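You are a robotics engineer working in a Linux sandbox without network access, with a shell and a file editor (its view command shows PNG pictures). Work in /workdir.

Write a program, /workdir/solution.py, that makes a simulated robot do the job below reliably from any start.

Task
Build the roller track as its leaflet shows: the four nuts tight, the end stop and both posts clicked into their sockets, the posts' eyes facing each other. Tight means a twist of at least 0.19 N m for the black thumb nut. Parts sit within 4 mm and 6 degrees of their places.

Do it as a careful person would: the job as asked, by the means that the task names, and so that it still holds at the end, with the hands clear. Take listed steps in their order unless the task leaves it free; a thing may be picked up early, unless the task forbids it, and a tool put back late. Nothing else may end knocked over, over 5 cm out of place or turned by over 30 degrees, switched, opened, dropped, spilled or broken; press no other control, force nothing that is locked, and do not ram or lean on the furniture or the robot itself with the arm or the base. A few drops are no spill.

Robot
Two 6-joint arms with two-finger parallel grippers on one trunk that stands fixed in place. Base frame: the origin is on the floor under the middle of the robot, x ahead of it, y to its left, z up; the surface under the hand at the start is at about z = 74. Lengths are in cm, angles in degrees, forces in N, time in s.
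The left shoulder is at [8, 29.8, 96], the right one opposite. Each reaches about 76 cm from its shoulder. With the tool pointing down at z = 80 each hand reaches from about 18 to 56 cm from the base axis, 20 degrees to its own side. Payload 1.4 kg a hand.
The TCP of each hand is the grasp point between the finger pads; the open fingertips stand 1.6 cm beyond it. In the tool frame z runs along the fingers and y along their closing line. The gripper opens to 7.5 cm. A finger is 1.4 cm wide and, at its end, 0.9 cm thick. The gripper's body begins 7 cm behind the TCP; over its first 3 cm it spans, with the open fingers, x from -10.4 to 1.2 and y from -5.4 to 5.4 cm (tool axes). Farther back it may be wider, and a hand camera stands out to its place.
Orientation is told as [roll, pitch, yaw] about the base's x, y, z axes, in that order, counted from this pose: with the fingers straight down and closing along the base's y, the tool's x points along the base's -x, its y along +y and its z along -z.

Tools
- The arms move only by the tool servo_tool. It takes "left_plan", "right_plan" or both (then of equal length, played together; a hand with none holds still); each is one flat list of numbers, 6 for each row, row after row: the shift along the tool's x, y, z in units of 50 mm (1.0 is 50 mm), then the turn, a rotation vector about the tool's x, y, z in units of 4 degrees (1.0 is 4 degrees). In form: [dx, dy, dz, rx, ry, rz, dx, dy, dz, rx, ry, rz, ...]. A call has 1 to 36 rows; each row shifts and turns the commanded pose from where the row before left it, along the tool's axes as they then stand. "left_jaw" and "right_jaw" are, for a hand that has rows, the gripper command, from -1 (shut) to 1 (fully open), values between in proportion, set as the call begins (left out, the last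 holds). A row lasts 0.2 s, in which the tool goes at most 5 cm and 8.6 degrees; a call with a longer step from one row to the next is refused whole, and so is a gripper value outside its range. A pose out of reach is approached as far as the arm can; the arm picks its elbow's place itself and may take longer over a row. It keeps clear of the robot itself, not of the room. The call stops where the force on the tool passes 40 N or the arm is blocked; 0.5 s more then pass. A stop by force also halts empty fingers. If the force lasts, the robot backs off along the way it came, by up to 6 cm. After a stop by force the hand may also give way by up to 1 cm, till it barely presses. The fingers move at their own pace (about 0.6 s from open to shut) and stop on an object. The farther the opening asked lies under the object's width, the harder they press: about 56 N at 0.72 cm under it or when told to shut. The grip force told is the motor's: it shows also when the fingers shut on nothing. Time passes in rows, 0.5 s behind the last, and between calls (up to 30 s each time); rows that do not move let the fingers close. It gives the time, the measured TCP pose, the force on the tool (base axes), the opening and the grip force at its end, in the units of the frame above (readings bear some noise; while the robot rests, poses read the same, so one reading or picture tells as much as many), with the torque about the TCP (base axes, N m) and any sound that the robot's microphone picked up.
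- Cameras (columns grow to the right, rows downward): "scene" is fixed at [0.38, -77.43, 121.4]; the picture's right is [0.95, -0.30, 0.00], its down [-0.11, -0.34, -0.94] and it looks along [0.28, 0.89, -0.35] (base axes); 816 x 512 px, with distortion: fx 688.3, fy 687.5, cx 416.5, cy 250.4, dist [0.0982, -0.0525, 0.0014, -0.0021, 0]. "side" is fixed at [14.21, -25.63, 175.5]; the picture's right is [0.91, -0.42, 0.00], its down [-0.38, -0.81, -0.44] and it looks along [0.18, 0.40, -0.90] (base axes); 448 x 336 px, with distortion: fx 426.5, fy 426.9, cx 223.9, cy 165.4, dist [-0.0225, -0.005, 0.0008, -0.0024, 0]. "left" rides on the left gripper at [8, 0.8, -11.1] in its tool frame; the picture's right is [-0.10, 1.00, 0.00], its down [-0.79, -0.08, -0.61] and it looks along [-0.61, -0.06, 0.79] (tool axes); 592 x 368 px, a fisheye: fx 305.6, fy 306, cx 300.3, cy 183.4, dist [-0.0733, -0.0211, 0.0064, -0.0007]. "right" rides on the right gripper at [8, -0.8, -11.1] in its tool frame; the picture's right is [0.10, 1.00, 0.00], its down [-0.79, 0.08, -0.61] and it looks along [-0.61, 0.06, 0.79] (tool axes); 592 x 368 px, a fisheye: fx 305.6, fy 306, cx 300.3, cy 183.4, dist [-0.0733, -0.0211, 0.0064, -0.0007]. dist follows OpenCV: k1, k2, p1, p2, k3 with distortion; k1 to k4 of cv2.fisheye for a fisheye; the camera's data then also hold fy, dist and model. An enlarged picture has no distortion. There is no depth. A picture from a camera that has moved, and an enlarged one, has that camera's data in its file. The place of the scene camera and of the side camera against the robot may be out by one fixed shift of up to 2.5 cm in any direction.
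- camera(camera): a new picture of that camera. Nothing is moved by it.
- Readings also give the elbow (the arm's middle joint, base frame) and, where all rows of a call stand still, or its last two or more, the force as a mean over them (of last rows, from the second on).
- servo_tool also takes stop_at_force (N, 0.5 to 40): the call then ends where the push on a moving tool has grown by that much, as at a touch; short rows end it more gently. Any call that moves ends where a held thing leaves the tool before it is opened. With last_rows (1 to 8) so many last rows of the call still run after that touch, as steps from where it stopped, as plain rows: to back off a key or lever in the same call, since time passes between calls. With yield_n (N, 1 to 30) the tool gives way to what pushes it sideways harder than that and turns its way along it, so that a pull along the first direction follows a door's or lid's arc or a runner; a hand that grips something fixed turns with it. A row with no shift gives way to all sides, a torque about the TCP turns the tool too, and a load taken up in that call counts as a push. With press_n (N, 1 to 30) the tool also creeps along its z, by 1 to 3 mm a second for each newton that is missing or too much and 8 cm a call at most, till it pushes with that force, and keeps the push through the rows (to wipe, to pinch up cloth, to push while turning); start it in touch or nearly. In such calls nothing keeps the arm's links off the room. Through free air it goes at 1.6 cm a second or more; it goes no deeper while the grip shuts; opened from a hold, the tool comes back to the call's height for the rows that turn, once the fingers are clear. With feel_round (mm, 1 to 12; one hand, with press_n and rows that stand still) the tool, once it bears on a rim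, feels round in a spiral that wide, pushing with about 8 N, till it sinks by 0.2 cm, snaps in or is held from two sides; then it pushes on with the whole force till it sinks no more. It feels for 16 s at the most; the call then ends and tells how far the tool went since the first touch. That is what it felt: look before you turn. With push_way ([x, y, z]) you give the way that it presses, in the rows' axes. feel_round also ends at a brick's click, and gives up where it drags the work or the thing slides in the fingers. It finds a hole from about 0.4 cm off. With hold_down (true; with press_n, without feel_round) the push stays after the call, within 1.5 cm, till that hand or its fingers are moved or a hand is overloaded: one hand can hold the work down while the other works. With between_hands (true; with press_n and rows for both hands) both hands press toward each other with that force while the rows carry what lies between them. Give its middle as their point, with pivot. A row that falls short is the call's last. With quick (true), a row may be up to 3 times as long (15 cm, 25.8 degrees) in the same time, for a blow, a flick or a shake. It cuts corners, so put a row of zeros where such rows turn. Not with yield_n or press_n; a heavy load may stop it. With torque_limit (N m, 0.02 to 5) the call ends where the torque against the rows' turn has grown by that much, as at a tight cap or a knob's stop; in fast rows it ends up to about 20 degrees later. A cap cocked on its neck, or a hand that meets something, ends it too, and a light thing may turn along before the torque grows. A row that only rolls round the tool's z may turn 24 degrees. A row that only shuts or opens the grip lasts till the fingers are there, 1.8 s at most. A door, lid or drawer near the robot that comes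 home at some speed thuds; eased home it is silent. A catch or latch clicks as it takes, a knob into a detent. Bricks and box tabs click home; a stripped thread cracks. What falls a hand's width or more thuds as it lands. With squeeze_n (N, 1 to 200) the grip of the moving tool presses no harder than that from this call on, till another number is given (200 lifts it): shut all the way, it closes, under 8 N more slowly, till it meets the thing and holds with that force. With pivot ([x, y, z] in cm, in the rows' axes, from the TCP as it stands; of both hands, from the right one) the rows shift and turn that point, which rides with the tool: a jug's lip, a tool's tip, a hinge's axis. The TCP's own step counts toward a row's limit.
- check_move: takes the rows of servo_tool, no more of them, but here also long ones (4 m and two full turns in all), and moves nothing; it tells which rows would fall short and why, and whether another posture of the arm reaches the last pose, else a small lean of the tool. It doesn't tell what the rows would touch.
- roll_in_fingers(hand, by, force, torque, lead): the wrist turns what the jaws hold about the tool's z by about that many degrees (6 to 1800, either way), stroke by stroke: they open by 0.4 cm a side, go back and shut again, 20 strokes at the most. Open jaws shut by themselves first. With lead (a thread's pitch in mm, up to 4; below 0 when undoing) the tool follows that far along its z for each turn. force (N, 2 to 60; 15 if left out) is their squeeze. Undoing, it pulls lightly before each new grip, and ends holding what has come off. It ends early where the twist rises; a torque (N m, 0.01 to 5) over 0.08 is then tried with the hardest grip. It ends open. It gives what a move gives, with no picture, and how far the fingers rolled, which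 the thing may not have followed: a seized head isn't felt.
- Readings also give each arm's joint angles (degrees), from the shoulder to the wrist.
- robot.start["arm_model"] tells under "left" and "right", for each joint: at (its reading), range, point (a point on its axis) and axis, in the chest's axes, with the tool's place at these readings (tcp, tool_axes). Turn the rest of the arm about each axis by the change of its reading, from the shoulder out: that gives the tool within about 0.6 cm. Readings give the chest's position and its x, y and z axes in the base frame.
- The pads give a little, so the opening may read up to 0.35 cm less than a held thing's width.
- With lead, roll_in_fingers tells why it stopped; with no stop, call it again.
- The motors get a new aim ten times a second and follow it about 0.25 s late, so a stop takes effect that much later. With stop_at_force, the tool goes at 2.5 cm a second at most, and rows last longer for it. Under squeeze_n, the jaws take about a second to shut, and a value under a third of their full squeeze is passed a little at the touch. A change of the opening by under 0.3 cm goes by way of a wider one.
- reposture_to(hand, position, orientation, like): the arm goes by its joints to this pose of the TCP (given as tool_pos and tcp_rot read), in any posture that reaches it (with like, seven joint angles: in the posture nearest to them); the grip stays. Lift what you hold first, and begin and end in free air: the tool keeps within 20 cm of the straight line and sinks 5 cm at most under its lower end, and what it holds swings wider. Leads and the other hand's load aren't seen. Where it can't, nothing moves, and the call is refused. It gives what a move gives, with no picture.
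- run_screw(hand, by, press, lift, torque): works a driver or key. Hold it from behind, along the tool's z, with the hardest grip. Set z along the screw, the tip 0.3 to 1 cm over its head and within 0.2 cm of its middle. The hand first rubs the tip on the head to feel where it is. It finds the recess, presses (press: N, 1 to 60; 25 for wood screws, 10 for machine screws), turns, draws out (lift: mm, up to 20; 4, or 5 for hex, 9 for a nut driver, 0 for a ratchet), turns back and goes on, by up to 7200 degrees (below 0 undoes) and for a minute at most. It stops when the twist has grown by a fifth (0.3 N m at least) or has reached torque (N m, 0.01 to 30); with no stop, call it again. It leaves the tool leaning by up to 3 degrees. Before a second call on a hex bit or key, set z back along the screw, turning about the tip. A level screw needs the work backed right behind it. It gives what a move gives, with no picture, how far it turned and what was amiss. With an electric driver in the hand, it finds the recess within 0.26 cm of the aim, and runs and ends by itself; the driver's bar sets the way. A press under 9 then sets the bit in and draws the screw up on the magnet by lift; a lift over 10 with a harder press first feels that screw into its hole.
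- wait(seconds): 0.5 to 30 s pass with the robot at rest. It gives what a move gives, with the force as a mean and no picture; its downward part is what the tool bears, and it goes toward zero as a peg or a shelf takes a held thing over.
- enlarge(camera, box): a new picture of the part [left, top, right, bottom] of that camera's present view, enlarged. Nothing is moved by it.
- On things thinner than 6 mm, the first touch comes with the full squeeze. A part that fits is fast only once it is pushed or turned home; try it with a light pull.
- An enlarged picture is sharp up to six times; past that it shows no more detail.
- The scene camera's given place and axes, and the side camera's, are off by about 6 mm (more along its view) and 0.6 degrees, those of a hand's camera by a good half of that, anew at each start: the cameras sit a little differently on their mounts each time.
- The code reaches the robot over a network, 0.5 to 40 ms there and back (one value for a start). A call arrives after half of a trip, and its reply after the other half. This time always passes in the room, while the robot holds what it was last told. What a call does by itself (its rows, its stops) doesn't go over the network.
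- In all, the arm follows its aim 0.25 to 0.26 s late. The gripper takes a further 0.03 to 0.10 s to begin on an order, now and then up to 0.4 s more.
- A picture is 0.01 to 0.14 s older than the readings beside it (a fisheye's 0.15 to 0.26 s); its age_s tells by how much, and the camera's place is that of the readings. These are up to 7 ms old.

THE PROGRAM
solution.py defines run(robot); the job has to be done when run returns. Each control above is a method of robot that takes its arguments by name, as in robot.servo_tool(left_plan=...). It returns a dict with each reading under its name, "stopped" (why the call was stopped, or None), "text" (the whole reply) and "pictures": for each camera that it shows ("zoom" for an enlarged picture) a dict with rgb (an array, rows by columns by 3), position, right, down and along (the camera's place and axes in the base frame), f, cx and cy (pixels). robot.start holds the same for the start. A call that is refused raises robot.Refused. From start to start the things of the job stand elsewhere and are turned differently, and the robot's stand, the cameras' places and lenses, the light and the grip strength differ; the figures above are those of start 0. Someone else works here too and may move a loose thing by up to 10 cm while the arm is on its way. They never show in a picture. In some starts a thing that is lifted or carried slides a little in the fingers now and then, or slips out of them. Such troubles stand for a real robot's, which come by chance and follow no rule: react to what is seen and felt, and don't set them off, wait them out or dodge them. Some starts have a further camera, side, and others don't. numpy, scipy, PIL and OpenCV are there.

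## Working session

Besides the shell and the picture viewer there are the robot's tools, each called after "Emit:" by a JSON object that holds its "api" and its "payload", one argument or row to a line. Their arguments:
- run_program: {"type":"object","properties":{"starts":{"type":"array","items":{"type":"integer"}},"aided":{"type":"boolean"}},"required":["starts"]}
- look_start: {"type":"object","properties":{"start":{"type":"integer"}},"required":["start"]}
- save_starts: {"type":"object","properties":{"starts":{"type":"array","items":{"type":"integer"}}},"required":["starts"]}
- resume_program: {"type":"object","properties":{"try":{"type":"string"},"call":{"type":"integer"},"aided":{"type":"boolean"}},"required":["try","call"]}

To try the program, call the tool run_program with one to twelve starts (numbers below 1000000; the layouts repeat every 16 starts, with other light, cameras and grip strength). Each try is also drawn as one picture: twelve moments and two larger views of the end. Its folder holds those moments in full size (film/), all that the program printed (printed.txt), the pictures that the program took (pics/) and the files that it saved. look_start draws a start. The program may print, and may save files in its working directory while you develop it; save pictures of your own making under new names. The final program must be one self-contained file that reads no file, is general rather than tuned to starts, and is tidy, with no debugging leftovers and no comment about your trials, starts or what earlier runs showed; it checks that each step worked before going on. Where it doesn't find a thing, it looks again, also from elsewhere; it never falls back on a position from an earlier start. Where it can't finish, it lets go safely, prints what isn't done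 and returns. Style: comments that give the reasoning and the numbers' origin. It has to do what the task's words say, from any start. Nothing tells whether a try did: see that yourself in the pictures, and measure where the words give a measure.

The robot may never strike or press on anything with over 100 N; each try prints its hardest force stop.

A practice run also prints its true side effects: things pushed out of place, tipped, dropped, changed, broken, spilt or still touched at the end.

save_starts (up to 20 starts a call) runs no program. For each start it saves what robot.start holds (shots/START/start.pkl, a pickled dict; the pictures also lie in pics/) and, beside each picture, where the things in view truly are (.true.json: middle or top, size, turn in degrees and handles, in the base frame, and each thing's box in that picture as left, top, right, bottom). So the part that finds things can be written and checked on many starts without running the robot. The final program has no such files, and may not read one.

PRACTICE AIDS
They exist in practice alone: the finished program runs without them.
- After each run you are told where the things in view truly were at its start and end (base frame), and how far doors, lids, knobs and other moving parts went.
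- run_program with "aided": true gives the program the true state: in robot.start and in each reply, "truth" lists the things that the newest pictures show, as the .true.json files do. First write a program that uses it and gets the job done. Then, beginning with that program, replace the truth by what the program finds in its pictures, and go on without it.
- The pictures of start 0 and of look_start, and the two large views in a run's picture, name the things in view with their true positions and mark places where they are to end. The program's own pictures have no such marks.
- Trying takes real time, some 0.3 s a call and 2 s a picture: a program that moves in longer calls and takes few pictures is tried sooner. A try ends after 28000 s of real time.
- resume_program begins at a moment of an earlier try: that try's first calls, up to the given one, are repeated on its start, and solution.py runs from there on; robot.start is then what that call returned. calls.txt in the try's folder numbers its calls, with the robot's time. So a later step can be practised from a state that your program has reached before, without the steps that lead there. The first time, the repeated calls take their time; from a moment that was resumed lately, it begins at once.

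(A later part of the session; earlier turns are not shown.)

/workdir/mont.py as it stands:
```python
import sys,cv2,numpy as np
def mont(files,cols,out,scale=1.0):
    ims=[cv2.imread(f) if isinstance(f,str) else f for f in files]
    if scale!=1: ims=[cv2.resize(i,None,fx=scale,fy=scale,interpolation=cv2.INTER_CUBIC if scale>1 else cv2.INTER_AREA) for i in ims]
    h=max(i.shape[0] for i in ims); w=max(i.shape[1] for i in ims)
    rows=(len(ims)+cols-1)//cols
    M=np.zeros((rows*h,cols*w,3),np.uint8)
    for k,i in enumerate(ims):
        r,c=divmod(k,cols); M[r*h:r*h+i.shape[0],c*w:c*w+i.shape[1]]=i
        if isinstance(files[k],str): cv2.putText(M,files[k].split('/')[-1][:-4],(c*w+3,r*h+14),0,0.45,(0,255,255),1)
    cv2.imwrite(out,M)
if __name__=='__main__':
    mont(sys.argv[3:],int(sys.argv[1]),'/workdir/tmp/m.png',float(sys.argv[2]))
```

Emit:
{"api": "run_program", "payload": {
  "starts": [0,1,7,9],
  "aided": true
}}

```text
start 0: the program ran to its end; ended at 92 s after 61 calls; force stops 0; side effects: none; picture: runs/006_start0/film.png
truly, at the start (base frame, cm): track bed middle [31.3, 27.6, 77.9], turned -95.0 degrees; notched side plate middle [50.4, 30.7, 77.1], turned -111.0 degrees; guide rail middle [50.0, -5.5, 74.6], turned -90.0 degrees; notched side plate middle [55.3, 28.8, 77.1], turned -111.0 degrees; guide rail middle [57.3, 5.8, 74.6], turned -96.0 degrees; track roller middle [29.3, 6.5, 76.0], turned -90.0 degrees; track roller middle [29.3, 2.9, 76.0], turned -90.0 degrees; track roller middle [29.3, -0.7, 76.0], turned -90.0 degrees; track roller middle [29.3, -4.3, 76.0], turned -90.0 degrees; track roller middle [29.3, -7.9, 76.0], turned -90.0 degrees; black thumb nut middle [39.8, 8.9, 74.7], turned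 82.0 degrees; black thumb nut middle [39.9, -10.7, 74.7], turned -100.0 degrees; black thumb nut middle [21.8, -5.5, 74.7], turned -131.0 degrees; black thumb nut middle [42.1, -16.2, 74.7], turned -91.0 degrees; light sender middle [45.4, 6.0, 78.2], turned 102.0 degrees; reflector post middle [43.0, -2.4, 78.2], turned -102.0 degrees
truly, at the end (base frame, cm): track bed middle [31.3, 27.6, 77.9], turned -95.0 degrees; notched side plate middle [50.4, 30.7, 77.1], turned -111.0 degrees; guide rail middle [50.0, -5.5, 74.6], turned -90.0 degrees; notched side plate middle [55.3, 28.8, 77.1], turned -111.0 degrees; guide rail middle [57.3, 5.8, 74.6], turned -96.0 degrees; track roller middle [29.3, 6.5, 76.0], turned -90.0 degrees; track roller middle [29.3, 2.9, 76.0], turned -90.0 degrees; track roller middle [29.3, -0.7, 76.0], turned -90.0 degrees; track roller middle [29.3, -4.3, 76.0], turned -90.0 degrees; track roller middle [29.3, -7.9, 76.0], turned -90.0 degrees; black thumb nut middle [39.8, 8.9, 74.7], turned 82.0 degrees; black thumb nut middle [39.9, -10.7, 74.7], turned -100.0 degrees; black thumb nut middle [21.8, -5.5, 74.7], turned -131.0 degrees; black thumb nut middle [42.1, -16.2, 74.7], turned -91.0 degrees; light sender middle [45.4, 6.0, 78.2], turned 102.0 degrees; reflector post middle [43.0, -2.4, 78.2], turned -102.0 degrees
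begin 1797838278.2768934
unreachable [38. -3. 99.] [ 38.25502764  42.75068437 -47.34321596   0.18578133  -2.36465291 -28.16403444]
[ 0.05 -0.05  0.26  0.08 -0.43  0.29] [-0.03 -0.05  0.12 -0.2  -0.06  0.43]
[ 0.52  0.38 -0.28 -1.01 -0.5   0.03] [ 0.69  0.27 -0.43 -0.5  -0.09  0.21]
[-0.93 -0.09 -0.5  -0.59 -0.44 -0.25] [-0.72  0.19 -0.48 -0.5  -0.16  0.02]
[ 0.16  0.42 -0.05  1.09 -0.53  0.28] [ 0.29  0.31 -0.08  0.53 -0.26  0.  ]
[ 0.36  0.04 -0.3  -0.74 -0.37  0.18] [ 0.32  0.24 -0.54 -0.21 -0.25  0.08]
[-0.4  -0.08 -0.06  0.43  0.17  0.28] [-0.29  0.26 -0.37  0.3  -0.06  0.09]
[-0.26 -0.05  0.31  1.19 -1.01  1.21] [-0.12  0.13  0.18  0.69 -0.77  0.42]
[ 0.54  0.31  0.11 -0.25  1.17  1.57] [ 0.45  0.26  0.38 -0.27  0.72  1.15]
[ 0.72  0.53  0.14 -0.97 -0.    0.53] [ 0.56  0.44  0.35 -0.97  0.38  0.94]
[-0.52  0.16  0.17  0.56 -0.95 -0.53] [-0.64  0.09  0.82 -0.44 -0.48  0.04]
[-0.17 -0.47  0.7  -0.4   0.26 -0.21] [-0.44 -0.    0.75 -0.43 -0.    0.14]
[ 0.63  0.53  0.25 -1.76  0.04  0.55] [ 0.39  0.59  0.34 -1.5  -0.12  0.3 ]
[ 0.4  -0.25  0.73 -1.06 -0.53  0.75] [ 0.16  0.49  0.51 -1.38 -0.18  0.54]
[ 0.02  0.8   0.08 -0.51 -0.3  -0.87] [-0.06  0.68  0.4  -1.24 -0.16 -0.14]
[-0.51  0.25  0.23  1.04 -0.6   1.35] [-0.58  0.56  0.27  0.59 -0.19  0.97]
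[-0.11  0.63 -0.17 -0.59  0.2   0.83] [-0.27  0.68 -0.02 -0.35 -0.01  0.87]
[ 0.06 -0.23 -0.54 -1.12  0.4   0.79] [-0.33  0.15 -0.29 -0.74  0.21  0.93]
[-0.07 -0.43  0.35 -1.02 -0.57  0.5 ] [-0.33 -0.3   0.38 -0.75 -0.08  0.93]
[-0.9   0.15 -0.23  0.09 -0.06  0.16] [-0.79  0.06 -0.02 -0.39 -0.09  0.39]
[ 0.28 -0.3   0.57  0.58  0.67  0.93] [ 0.08 -0.01  0.38  0.26  0.31  0.52]
[ 0.32  0.34  0.03 -1.14 -0.11 -0.62] [ 0.14  0.03  0.46 -1.29  0.16 -0.24]
[-0.57  0.1  -0.23 -0.82 -0.83  0.21] [-0.55  0.01 -0.07 -1.23 -0.09 -0.15]
[ 0.14  0.53 -0.01  0.83  1.12  0.92] [ 0.13  0.71 -0.26  0.76  0.75  0.27]
[-0.95  0.49  0.14  0.34  0.3   0.31] [-0.62  0.64  0.06  0.57  0.62  0.32]
end 1797838376.0302174 92.2

start 1: the program ran to its end; ended at 91 s after 61 calls; force stops 0; side effects: none; picture: runs/006_start1/film.png
truly, at the start (base frame, cm): track bed middle [43.9, 29.2, 77.9], turned -93.0 degrees; notched side plate middle [57.0, 21.1, 77.1], turned -91.0 degrees; guide rail middle [61.7, -4.5, 74.6], turned -91.0 degrees; notched side plate middle [62.2, 21.0, 77.1], turned -91.0 degrees; guide rail middle [67.2, -9.8, 74.6], turned -94.0 degrees; track roller middle [38.8, 2.6, 76.0], turned -83.0 degrees; track roller middle [39.2, -1.0, 76.0], turned -83.0 degrees; track roller middle [39.7, -4.5, 76.0], turned -83.0 degrees; track roller middle [40.1, -8.1, 76.0], turned -83.0 degrees; track roller middle [40.6, -11.7, 76.0], turned -83.0 degrees; black thumb nut middle [41.1, 11.2, 74.7], turned -69.0 degrees; black thumb nut middle [48.2, -11.5, 74.7], turned 85.0 degrees; black thumb nut middle [55.5, -16.2, 74.7], turned 92.0 degrees; black thumb nut middle [57.5, 2.1, 74.7], turned -31.0 degrees; light sender middle [48.3, -4.6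, 78.2], turned 26.0 degrees; reflector post middle [68.8, 32.8, 78.2], turned 125.0 degrees
truly, at the end (base frame, cm): track bed middle [43.9, 29.2, 77.9], turned -93.0 degrees; notched side plate middle [57.0, 21.1, 77.1], turned -91.0 degrees; guide rail middle [61.7, -4.5, 74.6], turned -91.0 degrees; notched side plate middle [62.2, 21.0, 77.1], turned -91.0 degrees; guide rail middle [67.2, -9.8, 74.6], turned -94.0 degrees; track roller middle [38.8, 2.6, 76.0], turned -83.0 degrees; track roller middle [39.2, -1.0, 76.0], turned -83.0 degrees; track roller middle [39.7, -4.5, 76.0], turned -83.0 degrees; track roller middle [40.1, -8.1, 76.0], turned -83.0 degrees; track roller middle [40.6, -11.7, 76.0], turned -83.0 degrees; black thumb nut middle [41.1, 11.2, 74.7], turned -69.0 degrees; black thumb nut middle [48.2, -11.5, 74.7], turned 85.0 degrees; black thumb nut middle [55.5, -16.2, 74.7], turned 92.0 degrees; black thumb nut middle [57.5, 2.1, 74.7], turned -31.0 degrees; light sender middle [48.3, -4.6, 78.2], turned 26.0 degrees; reflector post middle [68.8, 32.8, 78.2], turned 125.0 degrees
begin 1797838279.1554875
unreachable [38. -3. 99.] [ 38.25502764  42.75068437 -47.34321596   0.18578133  -2.36465291 -28.16403444]
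[ 0.05 -0.05  0.26  0.08 -0.43  0.29] [ 0.11 -0.09  0.3  -0.53 -0.31  0.39]
[ 0.52  0.38 -0.28 -1.01 -0.5   0.03] [ 0.51  0.25  0.07 -0.96 -0.31  0.39]
[-0.93 -0.09 -0.5  -0.59 -0.44 -0.25] [-0.91 -0.1   0.01 -0.86 -0.31  0.31]
[ 0.16  0.42 -0.05  1.09 -0.53  0.28] [-0.16  0.02  0.33  0.38 -0.35  0.36]
[ 0.36  0.04 -0.3  -0.74 -0.37  0.18] [ 0.18 -0.11  0.25 -0.78 -0.31  0.32]
[-0.4  -0.08 -0.06  0.43  0.17  0.28] [-0.59  0.01 -0.04 -0.01 -0.09  0.39]
[-0.26 -0.05  0.31  1.19 -1.01  1.21] [-0.41 -0.04  0.74  0.53 -0.43  0.71]
[ 0.54  0.31  0.11 -0.25  1.17  1.57] [0.36 0.12 0.4  0.03 0.65 1.24]
[ 0.72  0.53  0.14 -0.97 -0.    0.53] [ 0.37  0.14  0.52 -0.8   0.48  1.13]
[-0.52  0.16  0.17  0.56 -0.95 -0.53] [-0.64  0.03  0.61 -0.06 -0.19  0.24]
[-0.17 -0.47  0.7  -0.4   0.26 -0.21] [-0.44 -0.5   0.92 -0.19  0.03  0.24]
[ 0.63  0.53  0.25 -1.76  0.04  0.55] [ 0.36  0.38  0.61 -1.53 -0.03  0.24]
[ 0.4  -0.25  0.73 -1.06 -0.53  0.75] [ 0.24 -0.49  1.49 -1.48 -0.15  0.36]
[ 0.02  0.8   0.08 -0.51 -0.3  -0.87] [-0.19  0.46  0.76 -1.34 -0.06 -0.11]
[-0.51  0.25  0.23  1.04 -0.6   1.35] [-0.73  0.25  0.8   0.28 -0.15  0.92]
[-0.11  0.63 -0.17 -0.59  0.2   0.83] [-0.24  0.27  0.67 -0.63 -0.01  0.84]
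[ 0.06 -0.23 -0.54 -1.12  0.4   0.79] [-0.35  0.14 -0.24 -0.9   0.15  0.94]
[-0.07 -0.43  0.35 -1.02 -0.57  0.5 ] [-0.32 -0.17  0.33 -0.95 -0.14  0.82]
[-0.9   0.15 -0.23  0.09 -0.06  0.16] [-0.94 -0.03  0.14 -0.65 -0.02  0.84]
[ 0.28 -0.3   0.57  0.58  0.67  0.93] [ 0.24 -0.05  0.28  0.25  0.15  0.86]
[ 0.32  0.34  0.03 -1.14 -0.11 -0.62] [ 0.11  0.34 -0.27 -0.48  0.03 -0.11]
[-0.57  0.1  -0.23 -0.82 -0.83  0.21] [-0.75  0.3  -0.27 -0.53 -0.25  0.05]
[ 0.14  0.53 -0.01  0.83  1.12  0.92] [-0.16  0.52 -0.16  0.62  0.4   0.36]
[-0.95  0.49  0.14  0.34  0.3   0.31] [-1.24  0.47  0.1   0.39  0.31  0.44]
end 1797838375.6562471 91.3

start 7: the program ran to its end; ended at 92 s after 61 calls; force stops 0; side effects: none; picture: runs/006_start7/film.png
truly, at the start (base frame, cm): track bed middle [32.1, 19.2, 77.9], turned -85.0 degrees; notched side plate middle [45.1, 19.0, 77.1], turned -88.0 degrees; guide rail middle [52.2, -9.0, 74.6], turned -83.0 degrees; notched side plate middle [50.3, 19.2, 77.1], turned -88.0 degrees; guide rail middle [58.2, -6.2, 74.6], turned -84.0 degrees; track roller middle [26.8, -1.4, 76.0], turned -92.0 degrees; track roller middle [26.7, -5.0, 76.0], turned -92.0 degrees; track roller middle [26.6, -8.6, 76.0], turned -92.0 degrees; track roller middle [26.5, -12.2, 76.0], turned -92.0 degrees; track roller middle [26.3, -15.8, 76.0], turned -92.0 degrees; black thumb nut middle [55.9, 30.0, 74.7], turned -93.0 degrees; black thumb nut middle [38.1, 0.0, 74.7], turned -168.0 degrees; black thumb nut middle [34.6, -16.8, 74.7], turned 29.0 degrees; black thumb nut middle [45.3, -13.1, 74.7], turned 173.0 degrees; light sender middle [43.4, 2.0, 78.2], turned 156.0 degrees; reflector post middle [57.0, 11.5, 78.2],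 turned -95.0 degrees
truly, at the end (base frame, cm): track bed middle [32.1, 19.2, 77.9], turned -85.0 degrees; notched side plate middle [45.1, 19.0, 77.1], turned -88.0 degrees; guide rail middle [52.2, -9.0, 74.6], turned -83.0 degrees; notched side plate middle [50.3, 19.2, 77.1], turned -88.0 degrees; guide rail middle [58.2, -6.2, 74.6], turned -84.0 degrees; track roller middle [26.8, -1.4, 76.0], turned -92.0 degrees; track roller middle [26.7, -5.0, 76.0], turned -92.0 degrees; track roller middle [26.6, -8.6, 76.0], turned -92.0 degrees; track roller middle [26.5, -12.2, 76.0], turned -92.0 degrees; track roller middle [26.3, -15.8, 76.0], turned -92.0 degrees; black thumb nut middle [55.9, 30.0, 74.7], turned -93.0 degrees; black thumb nut middle [38.1, 0.0, 74.7], turned -168.0 degrees; black thumb nut middle [34.6, -16.8, 74.7], turned 29.0 degrees; black thumb nut middle [45.3, -13.1, 74.7], turned 173.0 degrees; light sender middle [43.4, 2.0, 78.2], turned 156.0 degrees; reflector post middle [57.0, 11.5, 78.2], turned -95.0 degrees
begin 1797838279.0016556
unreachable [38. -3. 99.] [ 38.25502764  42.75068437 -47.34321596   0.18578133  -2.36465291 -28.16403444]
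[ 0.05 -0.05  0.26  0.08 -0.43  0.29] [ 0.1  -0.23  0.44 -0.27 -0.19  0.4 ]
[ 0.52  0.38 -0.28 -1.01 -0.5   0.03] [ 0.58  0.42 -0.43 -0.54 -0.34  0.32]
[-0.93 -0.09 -0.5  -0.59 -0.44 -0.25] [-0.9   0.29 -0.51 -0.51 -0.28  0.3 ]
[ 0.16  0.42 -0.05  1.09 -0.53  0.28] [ 0.08  0.37 -0.02  0.54 -0.2   0.32]
[ 0.36  0.04 -0.3  -0.74 -0.37  0.18] [ 0.27  0.3  -0.5  -0.4  -0.22  0.33]
[-0.4  -0.08 -0.06  0.43  0.17  0.28] [-0.28  0.23 -0.21  0.17 -0.07  0.38]
[-0.26 -0.05  0.31  1.19 -1.01  1.21] [-0.3   0.17  0.38  0.9  -0.41  0.99]
[ 0.54  0.31  0.11 -0.25  1.17  1.57] [0.47 0.45 0.06 0.15 0.93 1.23]
[ 0.72  0.53  0.14 -0.97 -0.    0.53] [ 0.74  0.36  0.46 -1.04  0.29  0.76]
[-0.52  0.16  0.17  0.56 -0.95 -0.53] [-0.51  0.23  0.45  0.04 -0.35  0.11]
[-0.17 -0.47  0.7  -0.4   0.26 -0.21] [-0.19 -0.41  0.95 -0.29 -0.19  0.09]
[ 0.63  0.53  0.25 -1.76  0.04  0.55] [ 0.67  0.37  0.33 -1.36 -0.09  0.13]
[ 0.4  -0.25  0.73 -1.06 -0.53  0.75] [ 0.47 -0.1   0.82 -1.32 -0.22  0.33]
[ 0.02  0.8   0.08 -0.51 -0.3  -0.87] [ 0.18  0.7   0.31 -0.98 -0.22 -0.37]
[-0.51  0.25  0.23  1.04 -0.6   1.35] [-0.56  0.54  0.08  0.79 -0.19  0.96]
[-0.11  0.63 -0.17 -0.59  0.2   0.83] [-0.16  0.63 -0.09 -0.23 -0.01  0.86]
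[ 0.06 -0.23 -0.54 -1.12  0.4   0.79] [-0.07  0.17 -0.49 -0.75  0.27  0.86]
[-0.07 -0.43  0.35 -1.02 -0.57  0.5 ] [-0.07 -0.19  0.34 -0.69 -0.02  0.87]
[-0.9   0.15 -0.23  0.09 -0.06  0.16] [-0.81 -0.03  0.06 -0.44  0.04  0.51]
[ 0.28 -0.3   0.57  0.58  0.67  0.93] [ 0.33 -0.16  0.87 -0.04  0.09  0.57]
[ 0.32  0.34  0.03 -1.14 -0.11 -0.62] [ 0.23  0.16  0.29 -1.06  0.1   0.17]
[-0.57  0.1  -0.23 -0.82 -0.83  0.21] [-0.38  0.14 -0.02 -0.95 -0.56  0.18]
[ 0.14  0.53 -0.01  0.83  1.12  0.92] [0.09 0.38 0.08 0.28 0.91 0.51]
[-0.95  0.49  0.14  0.34  0.3   0.31] [-0.86  0.63  0.03  0.21  0.65  0.46]
end 1797838378.2192407 91.7

start 9: the program ran to its end; ended at 94 s after 61 calls; force stops 0; side effects: none; picture: runs/006_start9/film.png
truly, at the start (base frame, cm): track bed middle [37.8, 10.5, 77.9], turned -96.0 degrees; notched side plate middle [50.8, 20.1, 77.1], turned -88.0 degrees; guide rail middle [57.8, -12.7, 74.6], turned -93.0 degrees; notched side plate middle [56.0, 20.3, 77.1], turned -88.0 degrees; guide rail middle [61.9, -16.5, 74.6], turned -89.0 degrees; track roller middle [34.9, -9.6, 76.0], turned -91.0 degrees; track roller middle [34.9, -13.2, 76.0], turned -91.0 degrees; track roller middle [34.8, -16.8, 76.0], turned -91.0 degrees; track roller middle [34.7, -20.4, 76.0], turned -91.0 degrees; track roller middle [34.7, -24.0, 76.0], turned -91.0 degrees; black thumb nut middle [54.9, 3.4, 74.7], turned 102.0 degrees; black thumb nut middle [50.5, -4.1, 74.7], turned 51.0 degrees; black thumb nut middle [27.2, -8.2, 74.7], turned -176.0 degrees; black thumb nut middle [57.7, -31.7, 74.7], turned 152.0 degrees; light sender middle [44.2, -22.5, 78.2], turned 92.0 degrees; reflector post middle [48.7, -28.4, 78.2],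 turned -112.0 degrees
truly, at the end (base frame, cm): track bed middle [37.8, 10.5, 77.9], turned -96.0 degrees; notched side plate middle [50.8, 20.1, 77.1], turned -88.0 degrees; guide rail middle [57.8, -12.7, 74.6], turned -93.0 degrees; notched side plate middle [56.0, 20.3, 77.1], turned -88.0 degrees; guide rail middle [61.9, -16.5, 74.6], turned -89.0 degrees; track roller middle [34.9, -9.6, 76.0], turned -91.0 degrees; track roller middle [34.9, -13.2, 76.0], turned -91.0 degrees; track roller middle [34.8, -16.8, 76.0], turned -91.0 degrees; track roller middle [34.7, -20.4, 76.0], turned -91.0 degrees; track roller middle [34.7, -24.0, 76.0], turned -91.0 degrees; black thumb nut middle [54.9, 3.4, 74.7], turned 102.0 degrees; black thumb nut middle [50.5, -4.1, 74.7], turned 51.0 degrees; black thumb nut middle [27.2, -8.2, 74.7], turned -176.0 degrees; black thumb nut middle [57.7, -31.7, 74.7], turned 152.0 degrees; light sender middle [44.2, -22.5, 78.2], turned 92.0 degrees; reflector post middle [48.7, -28.4, 78.2], turned -112.0 degrees
begin 1797838278.8029296
unreachable [38. -3. 99.] [ 38.25502764  42.75068437 -47.34321596   0.18578133  -2.36465291 -28.16403444]
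[ 0.05 -0.05  0.26  0.08 -0.43  0.29] [ 0.19 -0.23  0.46 -0.42 -0.25  0.41]
[ 0.52  0.38 -0.28 -1.01 -0.5   0.03] [ 0.37  0.3  -0.12 -0.66 -0.15  0.43]
[-0.93 -0.09 -0.5  -0.59 -0.44 -0.25] [-1.03  0.25 -0.34 -0.48 -0.12  0.33]
[ 0.16  0.42 -0.05  1.09 -0.53  0.28] [ 0.04  0.31 -0.06  0.63 -0.2   0.36]
[ 0.36  0.04 -0.3  -0.74 -0.37  0.18] [ 0.31  0.15 -0.02 -0.63 -0.25  0.29]
[-0.4  -0.08 -0.06  0.43  0.17  0.28] [-0.51  0.02  0.3  -0.35 -0.09  0.41]
[-0.26 -0.05  0.31  1.19 -1.01  1.21] [-0.32  0.11  0.25  0.93 -0.56  0.62]
[ 0.54  0.31  0.11 -0.25  1.17  1.57] [ 0.47  0.2   0.24 -0.23  0.57  1.03]
[ 0.72  0.53  0.14 -0.97 -0.    0.53] [ 0.51  0.42  0.26 -0.7   0.54  0.99]
[-0.52  0.16  0.17  0.56 -0.95 -0.53] [-0.36  0.18  0.67 -0.28 -0.51 -0.04]
[-0.17 -0.47  0.7  -0.4   0.26 -0.21] [-0.31 -0.13  0.79 -0.34 -0.    0.01]
[ 0.63  0.53  0.25 -1.76  0.04  0.55] [ 0.67  0.49  0.38 -1.63 -0.06  0.03]
[ 0.4  -0.25  0.73 -1.06 -0.53  0.75] [ 0.53  0.07  0.84 -1.51 -0.22  0.07]
[ 0.02  0.8   0.08 -0.51 -0.3  -0.87] [-0.05  0.7   0.27 -0.9  -0.13 -0.25]
[-0.51  0.25  0.23  1.04 -0.6   1.35] [-0.52  0.58  0.45  0.49 -0.21  0.72]
[-0.11  0.63 -0.17 -0.59  0.2   0.83] [-0.2   0.59  0.31 -0.59 -0.    0.7 ]
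[ 0.06 -0.23 -0.54 -1.12  0.4   0.79] [ 0.    0.02 -0.09 -1.2   0.02  0.69]
[-0.07 -0.43  0.35 -1.02 -0.57  0.5 ] [-0.09 -0.44  0.83 -1.27 -0.11  0.69]
[-0.9   0.15 -0.23  0.09 -0.06  0.16] [-0.63 -0.04  0.11 -0.23 -0.16  0.63]
[ 0.28 -0.3   0.57  0.58  0.67  0.93] [ 0.34 -0.32  0.86  0.13  0.08  0.65]
[ 0.32  0.34  0.03 -1.14 -0.11 -0.62] [ 0.26 -0.05  0.54 -1.13  0.   -0.17]
[-0.57  0.1  -0.23 -0.82 -0.83  0.21] [-0.78 -0.08  0.39 -1.1  -0.16 -0.02]
[ 0.14  0.53 -0.01  0.83  1.12  0.92] [0.13 0.12 0.44 0.21 0.69 0.27]
[-0.95  0.49  0.14  0.34  0.3   0.31] [-1.05  0.17  0.68  0.07  0.53  0.25]
end 1797838379.4825945 93.8
```

```bash
cd /workdir; for d in $(ls -d runs/* | tail -4); do grep -E "begin|end|unre|STOP" $d/printed.txt; done; python3 -c "
import pickle,glob,sys; sys.path.insert(0,'.')
from mont import mont
ims=[]
for d in sorted(glob.glob('runs/*'))[-4:]:
    L=pickle.load(open(d+'/log.pkl','rb')); S=[e['pic']['rgb'][:,:,::-1] for e in L if e['tag']=='survey']; ims+=[S[0],S[1],S[4],S[5]]
mont(ims,4,'tmp/m.png',0.75)
"
```

```text
begin 1797838278.2768934
unreachable [38. -3. 99.] [ 38.25502764  42.75068437 -47.34321596   0.18578133  -2.36465291 -28.16403444]
end 1797838376.0302174 92.2
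begin 1797838279.1554875
unreachable [38. -3. 99.] [ 38.25502764  42.75068437 -47.34321596   0.18578133  -2.36465291 -28.16403444]
end 1797838375.6562471 91.3
begin 1797838279.0016556
unreachable [38. -3. 99.] [ 38.25502764  42.75068437 -47.34321596   0.18578133  -2.36465291 -28.16403444]
end 1797838378.2192407 91.7
begin 1797838278.8029296
unreachable [38. -3. 99.] [ 38.25502764  42.75068437 -47.34321596   0.18578133  -2.36465291 -28.16403444]
end 1797838379.4825945 93.8
```

View /workdir/tmp/m.png

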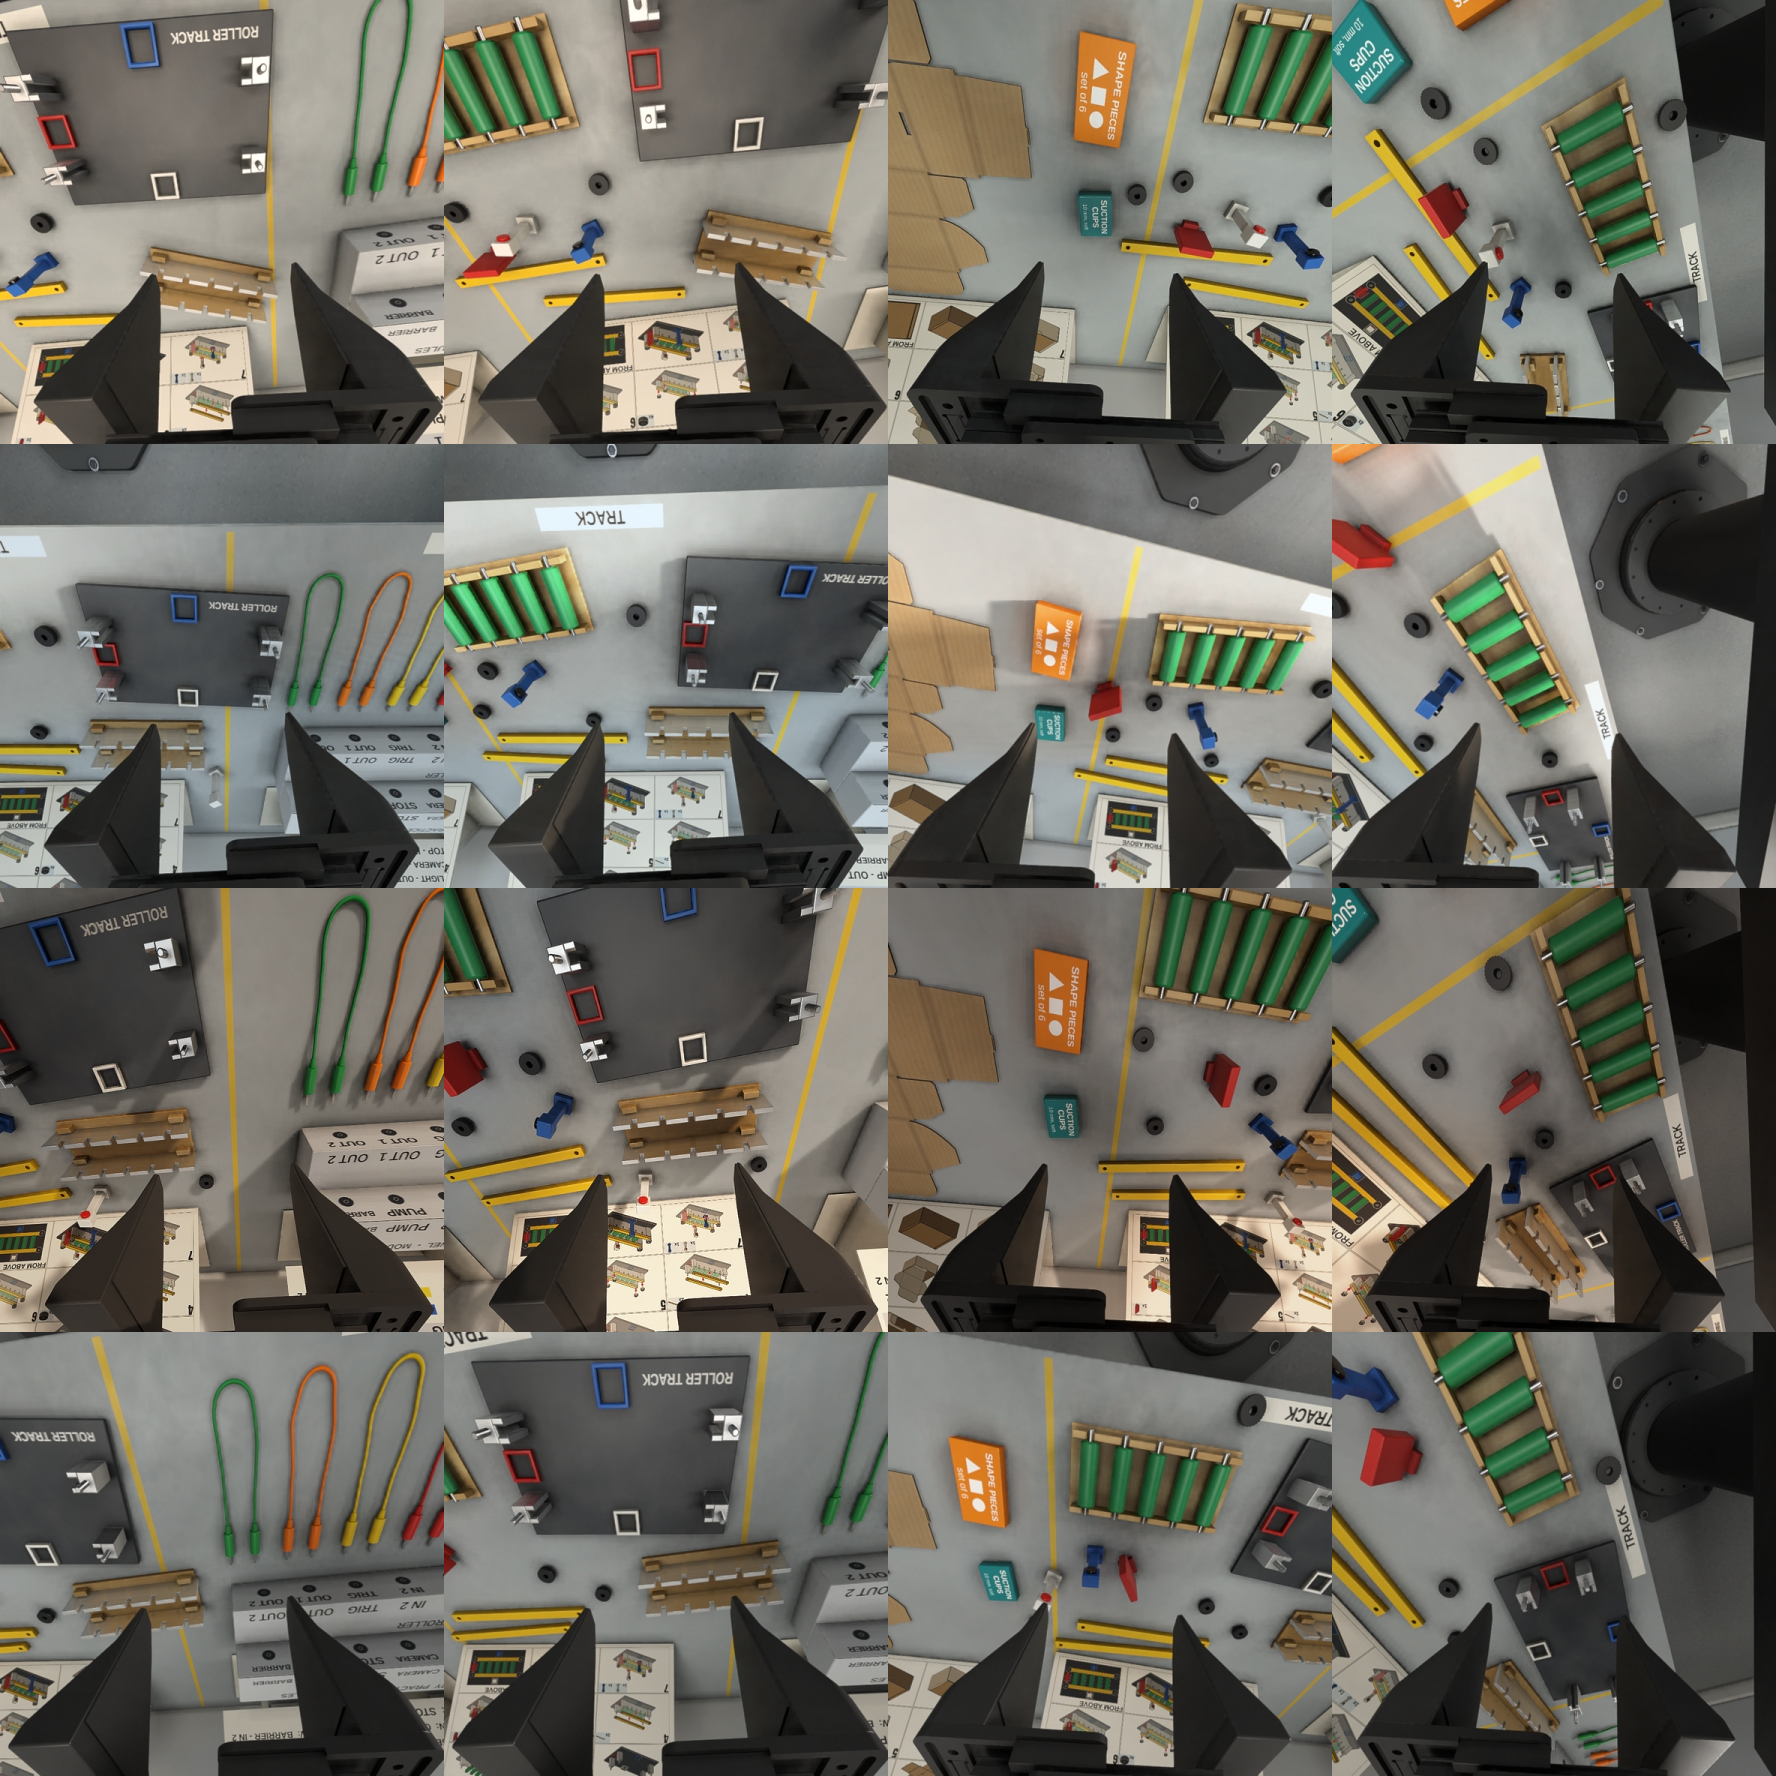

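```bash
cd /workdir && ls -la . dev tmp | head -120 && cat dev/base.py
```

```text
.:
total 40
drwxr-xr-x  8 agent agent 4096 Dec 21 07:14 .
drwxr-xr-x 22 root  root  4096 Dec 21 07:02 ..
drwxr-xr-x  3 agent agent 4096 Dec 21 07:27 dev
-rw-r--r--  1 agent agent  754 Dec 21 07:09 mont.py
drwxr-xr-x  2 agent agent 4096 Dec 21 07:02 pics
drwxr-xr-x 10 agent agent 4096 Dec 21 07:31 runs
drwxr-xr-x 18 agent agent 4096 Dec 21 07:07 shots
-rw-r--r--  1 agent agent 2088 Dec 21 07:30 solution.py
drwxr-xr-x  3 agent agent 4096 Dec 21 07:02 start0
drwxr-xr-x  2 agent agent 4096 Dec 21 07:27 tmp

dev:
total 64
drwxr-xr-x 3 agent agent 4096 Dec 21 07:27 .
drwxr-xr-x 8 agent agent 4096 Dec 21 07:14 ..
drwxr-xr-x 2 agent agent 4096 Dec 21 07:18 __pycache__
-rw-r--r-- 1 agent agent 3393 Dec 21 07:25 ba.py
-rw-r--r-- 1 agent agent 4416 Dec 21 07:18 base.py
-rw-r--r-- 1 agent agent  585 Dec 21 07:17 kin0.py
-rw-r--r-- 1 agent agent 2975 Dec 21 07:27 models0.py
-rw-r--r-- 1 agent agent 1012 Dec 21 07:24 t1.py
-rw-r--r-- 1 agent agent  670 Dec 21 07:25 t2.py
-rw-r--r-- 1 agent agent 1826 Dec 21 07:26 t3.py
-rw-r--r-- 1 agent agent 1447 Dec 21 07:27 t4.py
-rw-r--r-- 1 agent agent 2742 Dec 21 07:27 t5.py
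-rw-r--r-- 1 agent agent  268 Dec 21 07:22 tri.py
-rw-r--r-- 1 agent agent 7021 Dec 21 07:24 vis.py

tmp:
total 861068
drwxr-xr-x 2 agent agent      4096 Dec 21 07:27 .
drwxr-xr-x 8 agent agent      4096 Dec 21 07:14 ..
-rw-r--r-- 1 agent agent  85607086 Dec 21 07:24 L.pkl
-rw-r--r-- 1 agent agent 262871542 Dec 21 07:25 ba1.pkl
-rw-r--r-- 1 agent agent 262876542 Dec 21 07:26 ba2.pkl
-rw-r--r-- 1 agent agent 262876477 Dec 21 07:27 ba3.pkl
-rw-r--r-- 1 agent agent   4317877 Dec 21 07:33 m.png
-rw-r--r-- 1 agent agent   3152078 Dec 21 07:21 m2.png
import numpy as np, cv2, time, pickle
from scipy.spatial.transform import Rotation as Rot
DOWN=np.diag([-1.,1,-1])
def rv(v): return Rot.from_rotvec(np.asarray(v,float)).as_matrix()
def vr(R): return Rot.from_matrix(R).as_rotvec()
def Rz(a): return rv([0,0,np.radians(a)])
def Ry(a): return rv([0,np.radians(a),0])
def Rx(a): return rv([np.radians(a),0,0])
def T(R=np.eye(3),p=(0,0,0)):
    M=np.eye(4); M[:3,:3]=R; M[:3,3]=p; return M
def inv(M): return T(M[:3,:3].T,-M[:3,:3].T@M[:3,3])
def read_pose(r,h): return T(Rot.from_euler('xyz',r[h+'_tcp_rot'],degrees=True).as_matrix()@DOWN,r[h+'_tool_pos'])
def rpy(M): return Rot.from_matrix(M[:3,:3]@DOWN).as_euler('xyz',degrees=True)
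def tool(p,yaw=0,pitch=0,roll=0): return T(Rz(yaw)@Ry(pitch)@Rx(roll)@DOWN,p)
def cam_pose(p):
    R=np.c_[p['right'],p['down'],p['along']]; u,_,v=np.linalg.svd(R); return T(u@v,p['position'])
def rows_between(A,B,step=3.0,turn=6.0):
    d=inv(A)@B; w=vr(d[:3,:3])
    n=int(max(1,np.ceil(np.linalg.norm(d[:3,3])/step),np.ceil(np.degrees(np.linalg.norm(w))/turn)))
    out=[];P=A
    for i in range(1,n+1):
        Q=A@T(rv(w*i/n),d[:3,3]*i/n); e=inv(P)@Q
        out.append(list(e[:3,3]/5)+list(np.degrees(vr(e[:3,:3]))/4)); P=Q
    return out
class Dev:
    def __init__(s,robot):
        s.robot=robot; s.r=robot.start; s.cmd={h:read_pose(s.r,h) for h in('left','right')}; s.log=[]
        s.fish=robot.start['pictures'].get('left') or dict(f=305.6,fy=306,cx=300.3,cy=183.4,dist=[-0.0733,-0.0211,0.0064,-0.0007])
    def go(s,h,*Ts,settle=4,jaw=None,step=3.0,turn=6.0,**k):
        rows=[]
        for M in Ts: rows+=rows_between(s.cmd[h],M,step,turn); s.cmd[h]=M
        rows+=[[0]*6]*settle
        for i in range(0,len(rows),36):
            a={h+'_plan':[float(x) for r in rows[i:i+36] for x in r]}
            if jaw is not None: a[h+'_jaw']=jaw
            s.r=s.robot.servo_tool(**a,**k)
            if s.r['stopped']: print('STOP',s.r['stopped']); s.cmd[h]=read_pose(s.r,h); break
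        return s.r
    def err(s,h):
        M=read_pose(s.r,h); C=s.cmd[h]
        return np.round(M[:3,3]-C[:3,3],2),np.round(np.degrees(vr(M[:3,:3]@C[:3,:3].T)),1)
    def px(s,u,v):
        c=s.fish; r=np.hypot(u,v)+1e-9; t=np.arctan(r); k=c['dist']
        td=t*(1+k[0]*t**2+k[1]*t**4+k[2]*t**6+k[3]*t**8)
        return c['cx']+c['f']*td*u/r,c['cy']+c['fy']*td*v/r
    def zoom(s,h,u,v,half,tag=''):
        x0,y0=s.px(u-half,v); x1,y1=s.px(u+half,v)
        box=[x0,np.clip(min(y0,y1)-5,0,357),x1,np.clip(max(y0,y1)+5,11,368)]
        r=s.robot.enlarge(camera=h,box=[int(round(b)) for b in box]); p=r['pictures']['zoom']
        s.log.append(dict(tag=tag,hand=h,pic=p,r={k:v for k,v in s.r.items() if k!='pictures'},cmd=s.cmd[h].copy(),truth=r.get('truth')))
        return p
    def mount(s,h):
        y=0.8 if h=='left' else -0.8; g=np.sign(y)
        return cam_pose(dict(position=[8,y,-11.1],right=[-0.1*g,1,0],down=[-0.79,-0.08*g,-0.61],along=[-0.61,-0.06*g,0.79]))
    def look(s,h,P,rad,tag=''):
        C=read_pose(s.r,h)@s.mount(h); q=(inv(C)@np.r_[P,1])[:3]
        return s.zoom(h,q[0]/q[2],q[1]/q[2],rad/q[2],tag)
    def save(s,name='log.pkl'): pickle.dump(s.log,open(name,'wb'))

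LO=np.array([-148,-88,-88,-178,-88,-118.]); HI=np.array([148,118,85,-2,88,118.])
def basepos(h): return np.array([6,30 if h=='left' else -30,96.])
def canon(r,h):
    q=r[h+'_joint angles']; g=1 if h=='left' else -1
    return np.array([-g*q[0],q[1],q[3]-90,q[4]-90,g*(q[5]-90),g*q[6]])
def fk(h,a,frames=False):
    M=T(Rz(a[0]),basepos(h)); F=[M]
    for R,p in((Ry(a[1]),(2,0,0)),(Ry(a[2]),(0,0,26.4)),(Ry(a[3]),(24.5,0,6)),(Rx(a[4]),(0,0,-7.4)),(Rz(a[5]),(0,0,0))):
        M=M@T(R,p); F.append(M)
    M=M@T(DOWN,(-4.4,0,-16.63))
    return (M,F) if frames else M
def ik(h,M):
    E=M@inv(T(DOWN,(-4.4,0,-16.63))); p=E[:3,3]-basepos(h)
    a1=np.degrees(np.arctan2(p[1],p[0])); R=Rz(-a1)@E[:3,:3]
    pitch,a5,a6=Rot.from_matrix(R).as_euler('YXZ',degrees=True)
    w=Rz(-a1)@p+Ry(pitch)@[0,0,7.4]-[2,0,0]; d=np.hypot(w[0],w[2]); L1=26.4; L2=np.hypot(24.5,6)
    c=(d*d-L1*L1-L2*L2)/(2*L1*L2)
    if abs(c)>1: return None
    bend=np.arccos(c); a2=np.degrees(np.arctan2(w[0],w[2])-np.arctan2(L2*np.sin(bend),L1+L2*np.cos(bend)))
    a3=np.degrees(bend-np.arctan2(24.5,6))
    return np.array([a1,a2,a3,pitch-a2-a3,a5,a6])
def reach(h,M):
    a=ik(h,M)
    if a is None: return -99
    return min((a-LO).min(),(HI-a).min(),a[2]+76.2-10)
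```

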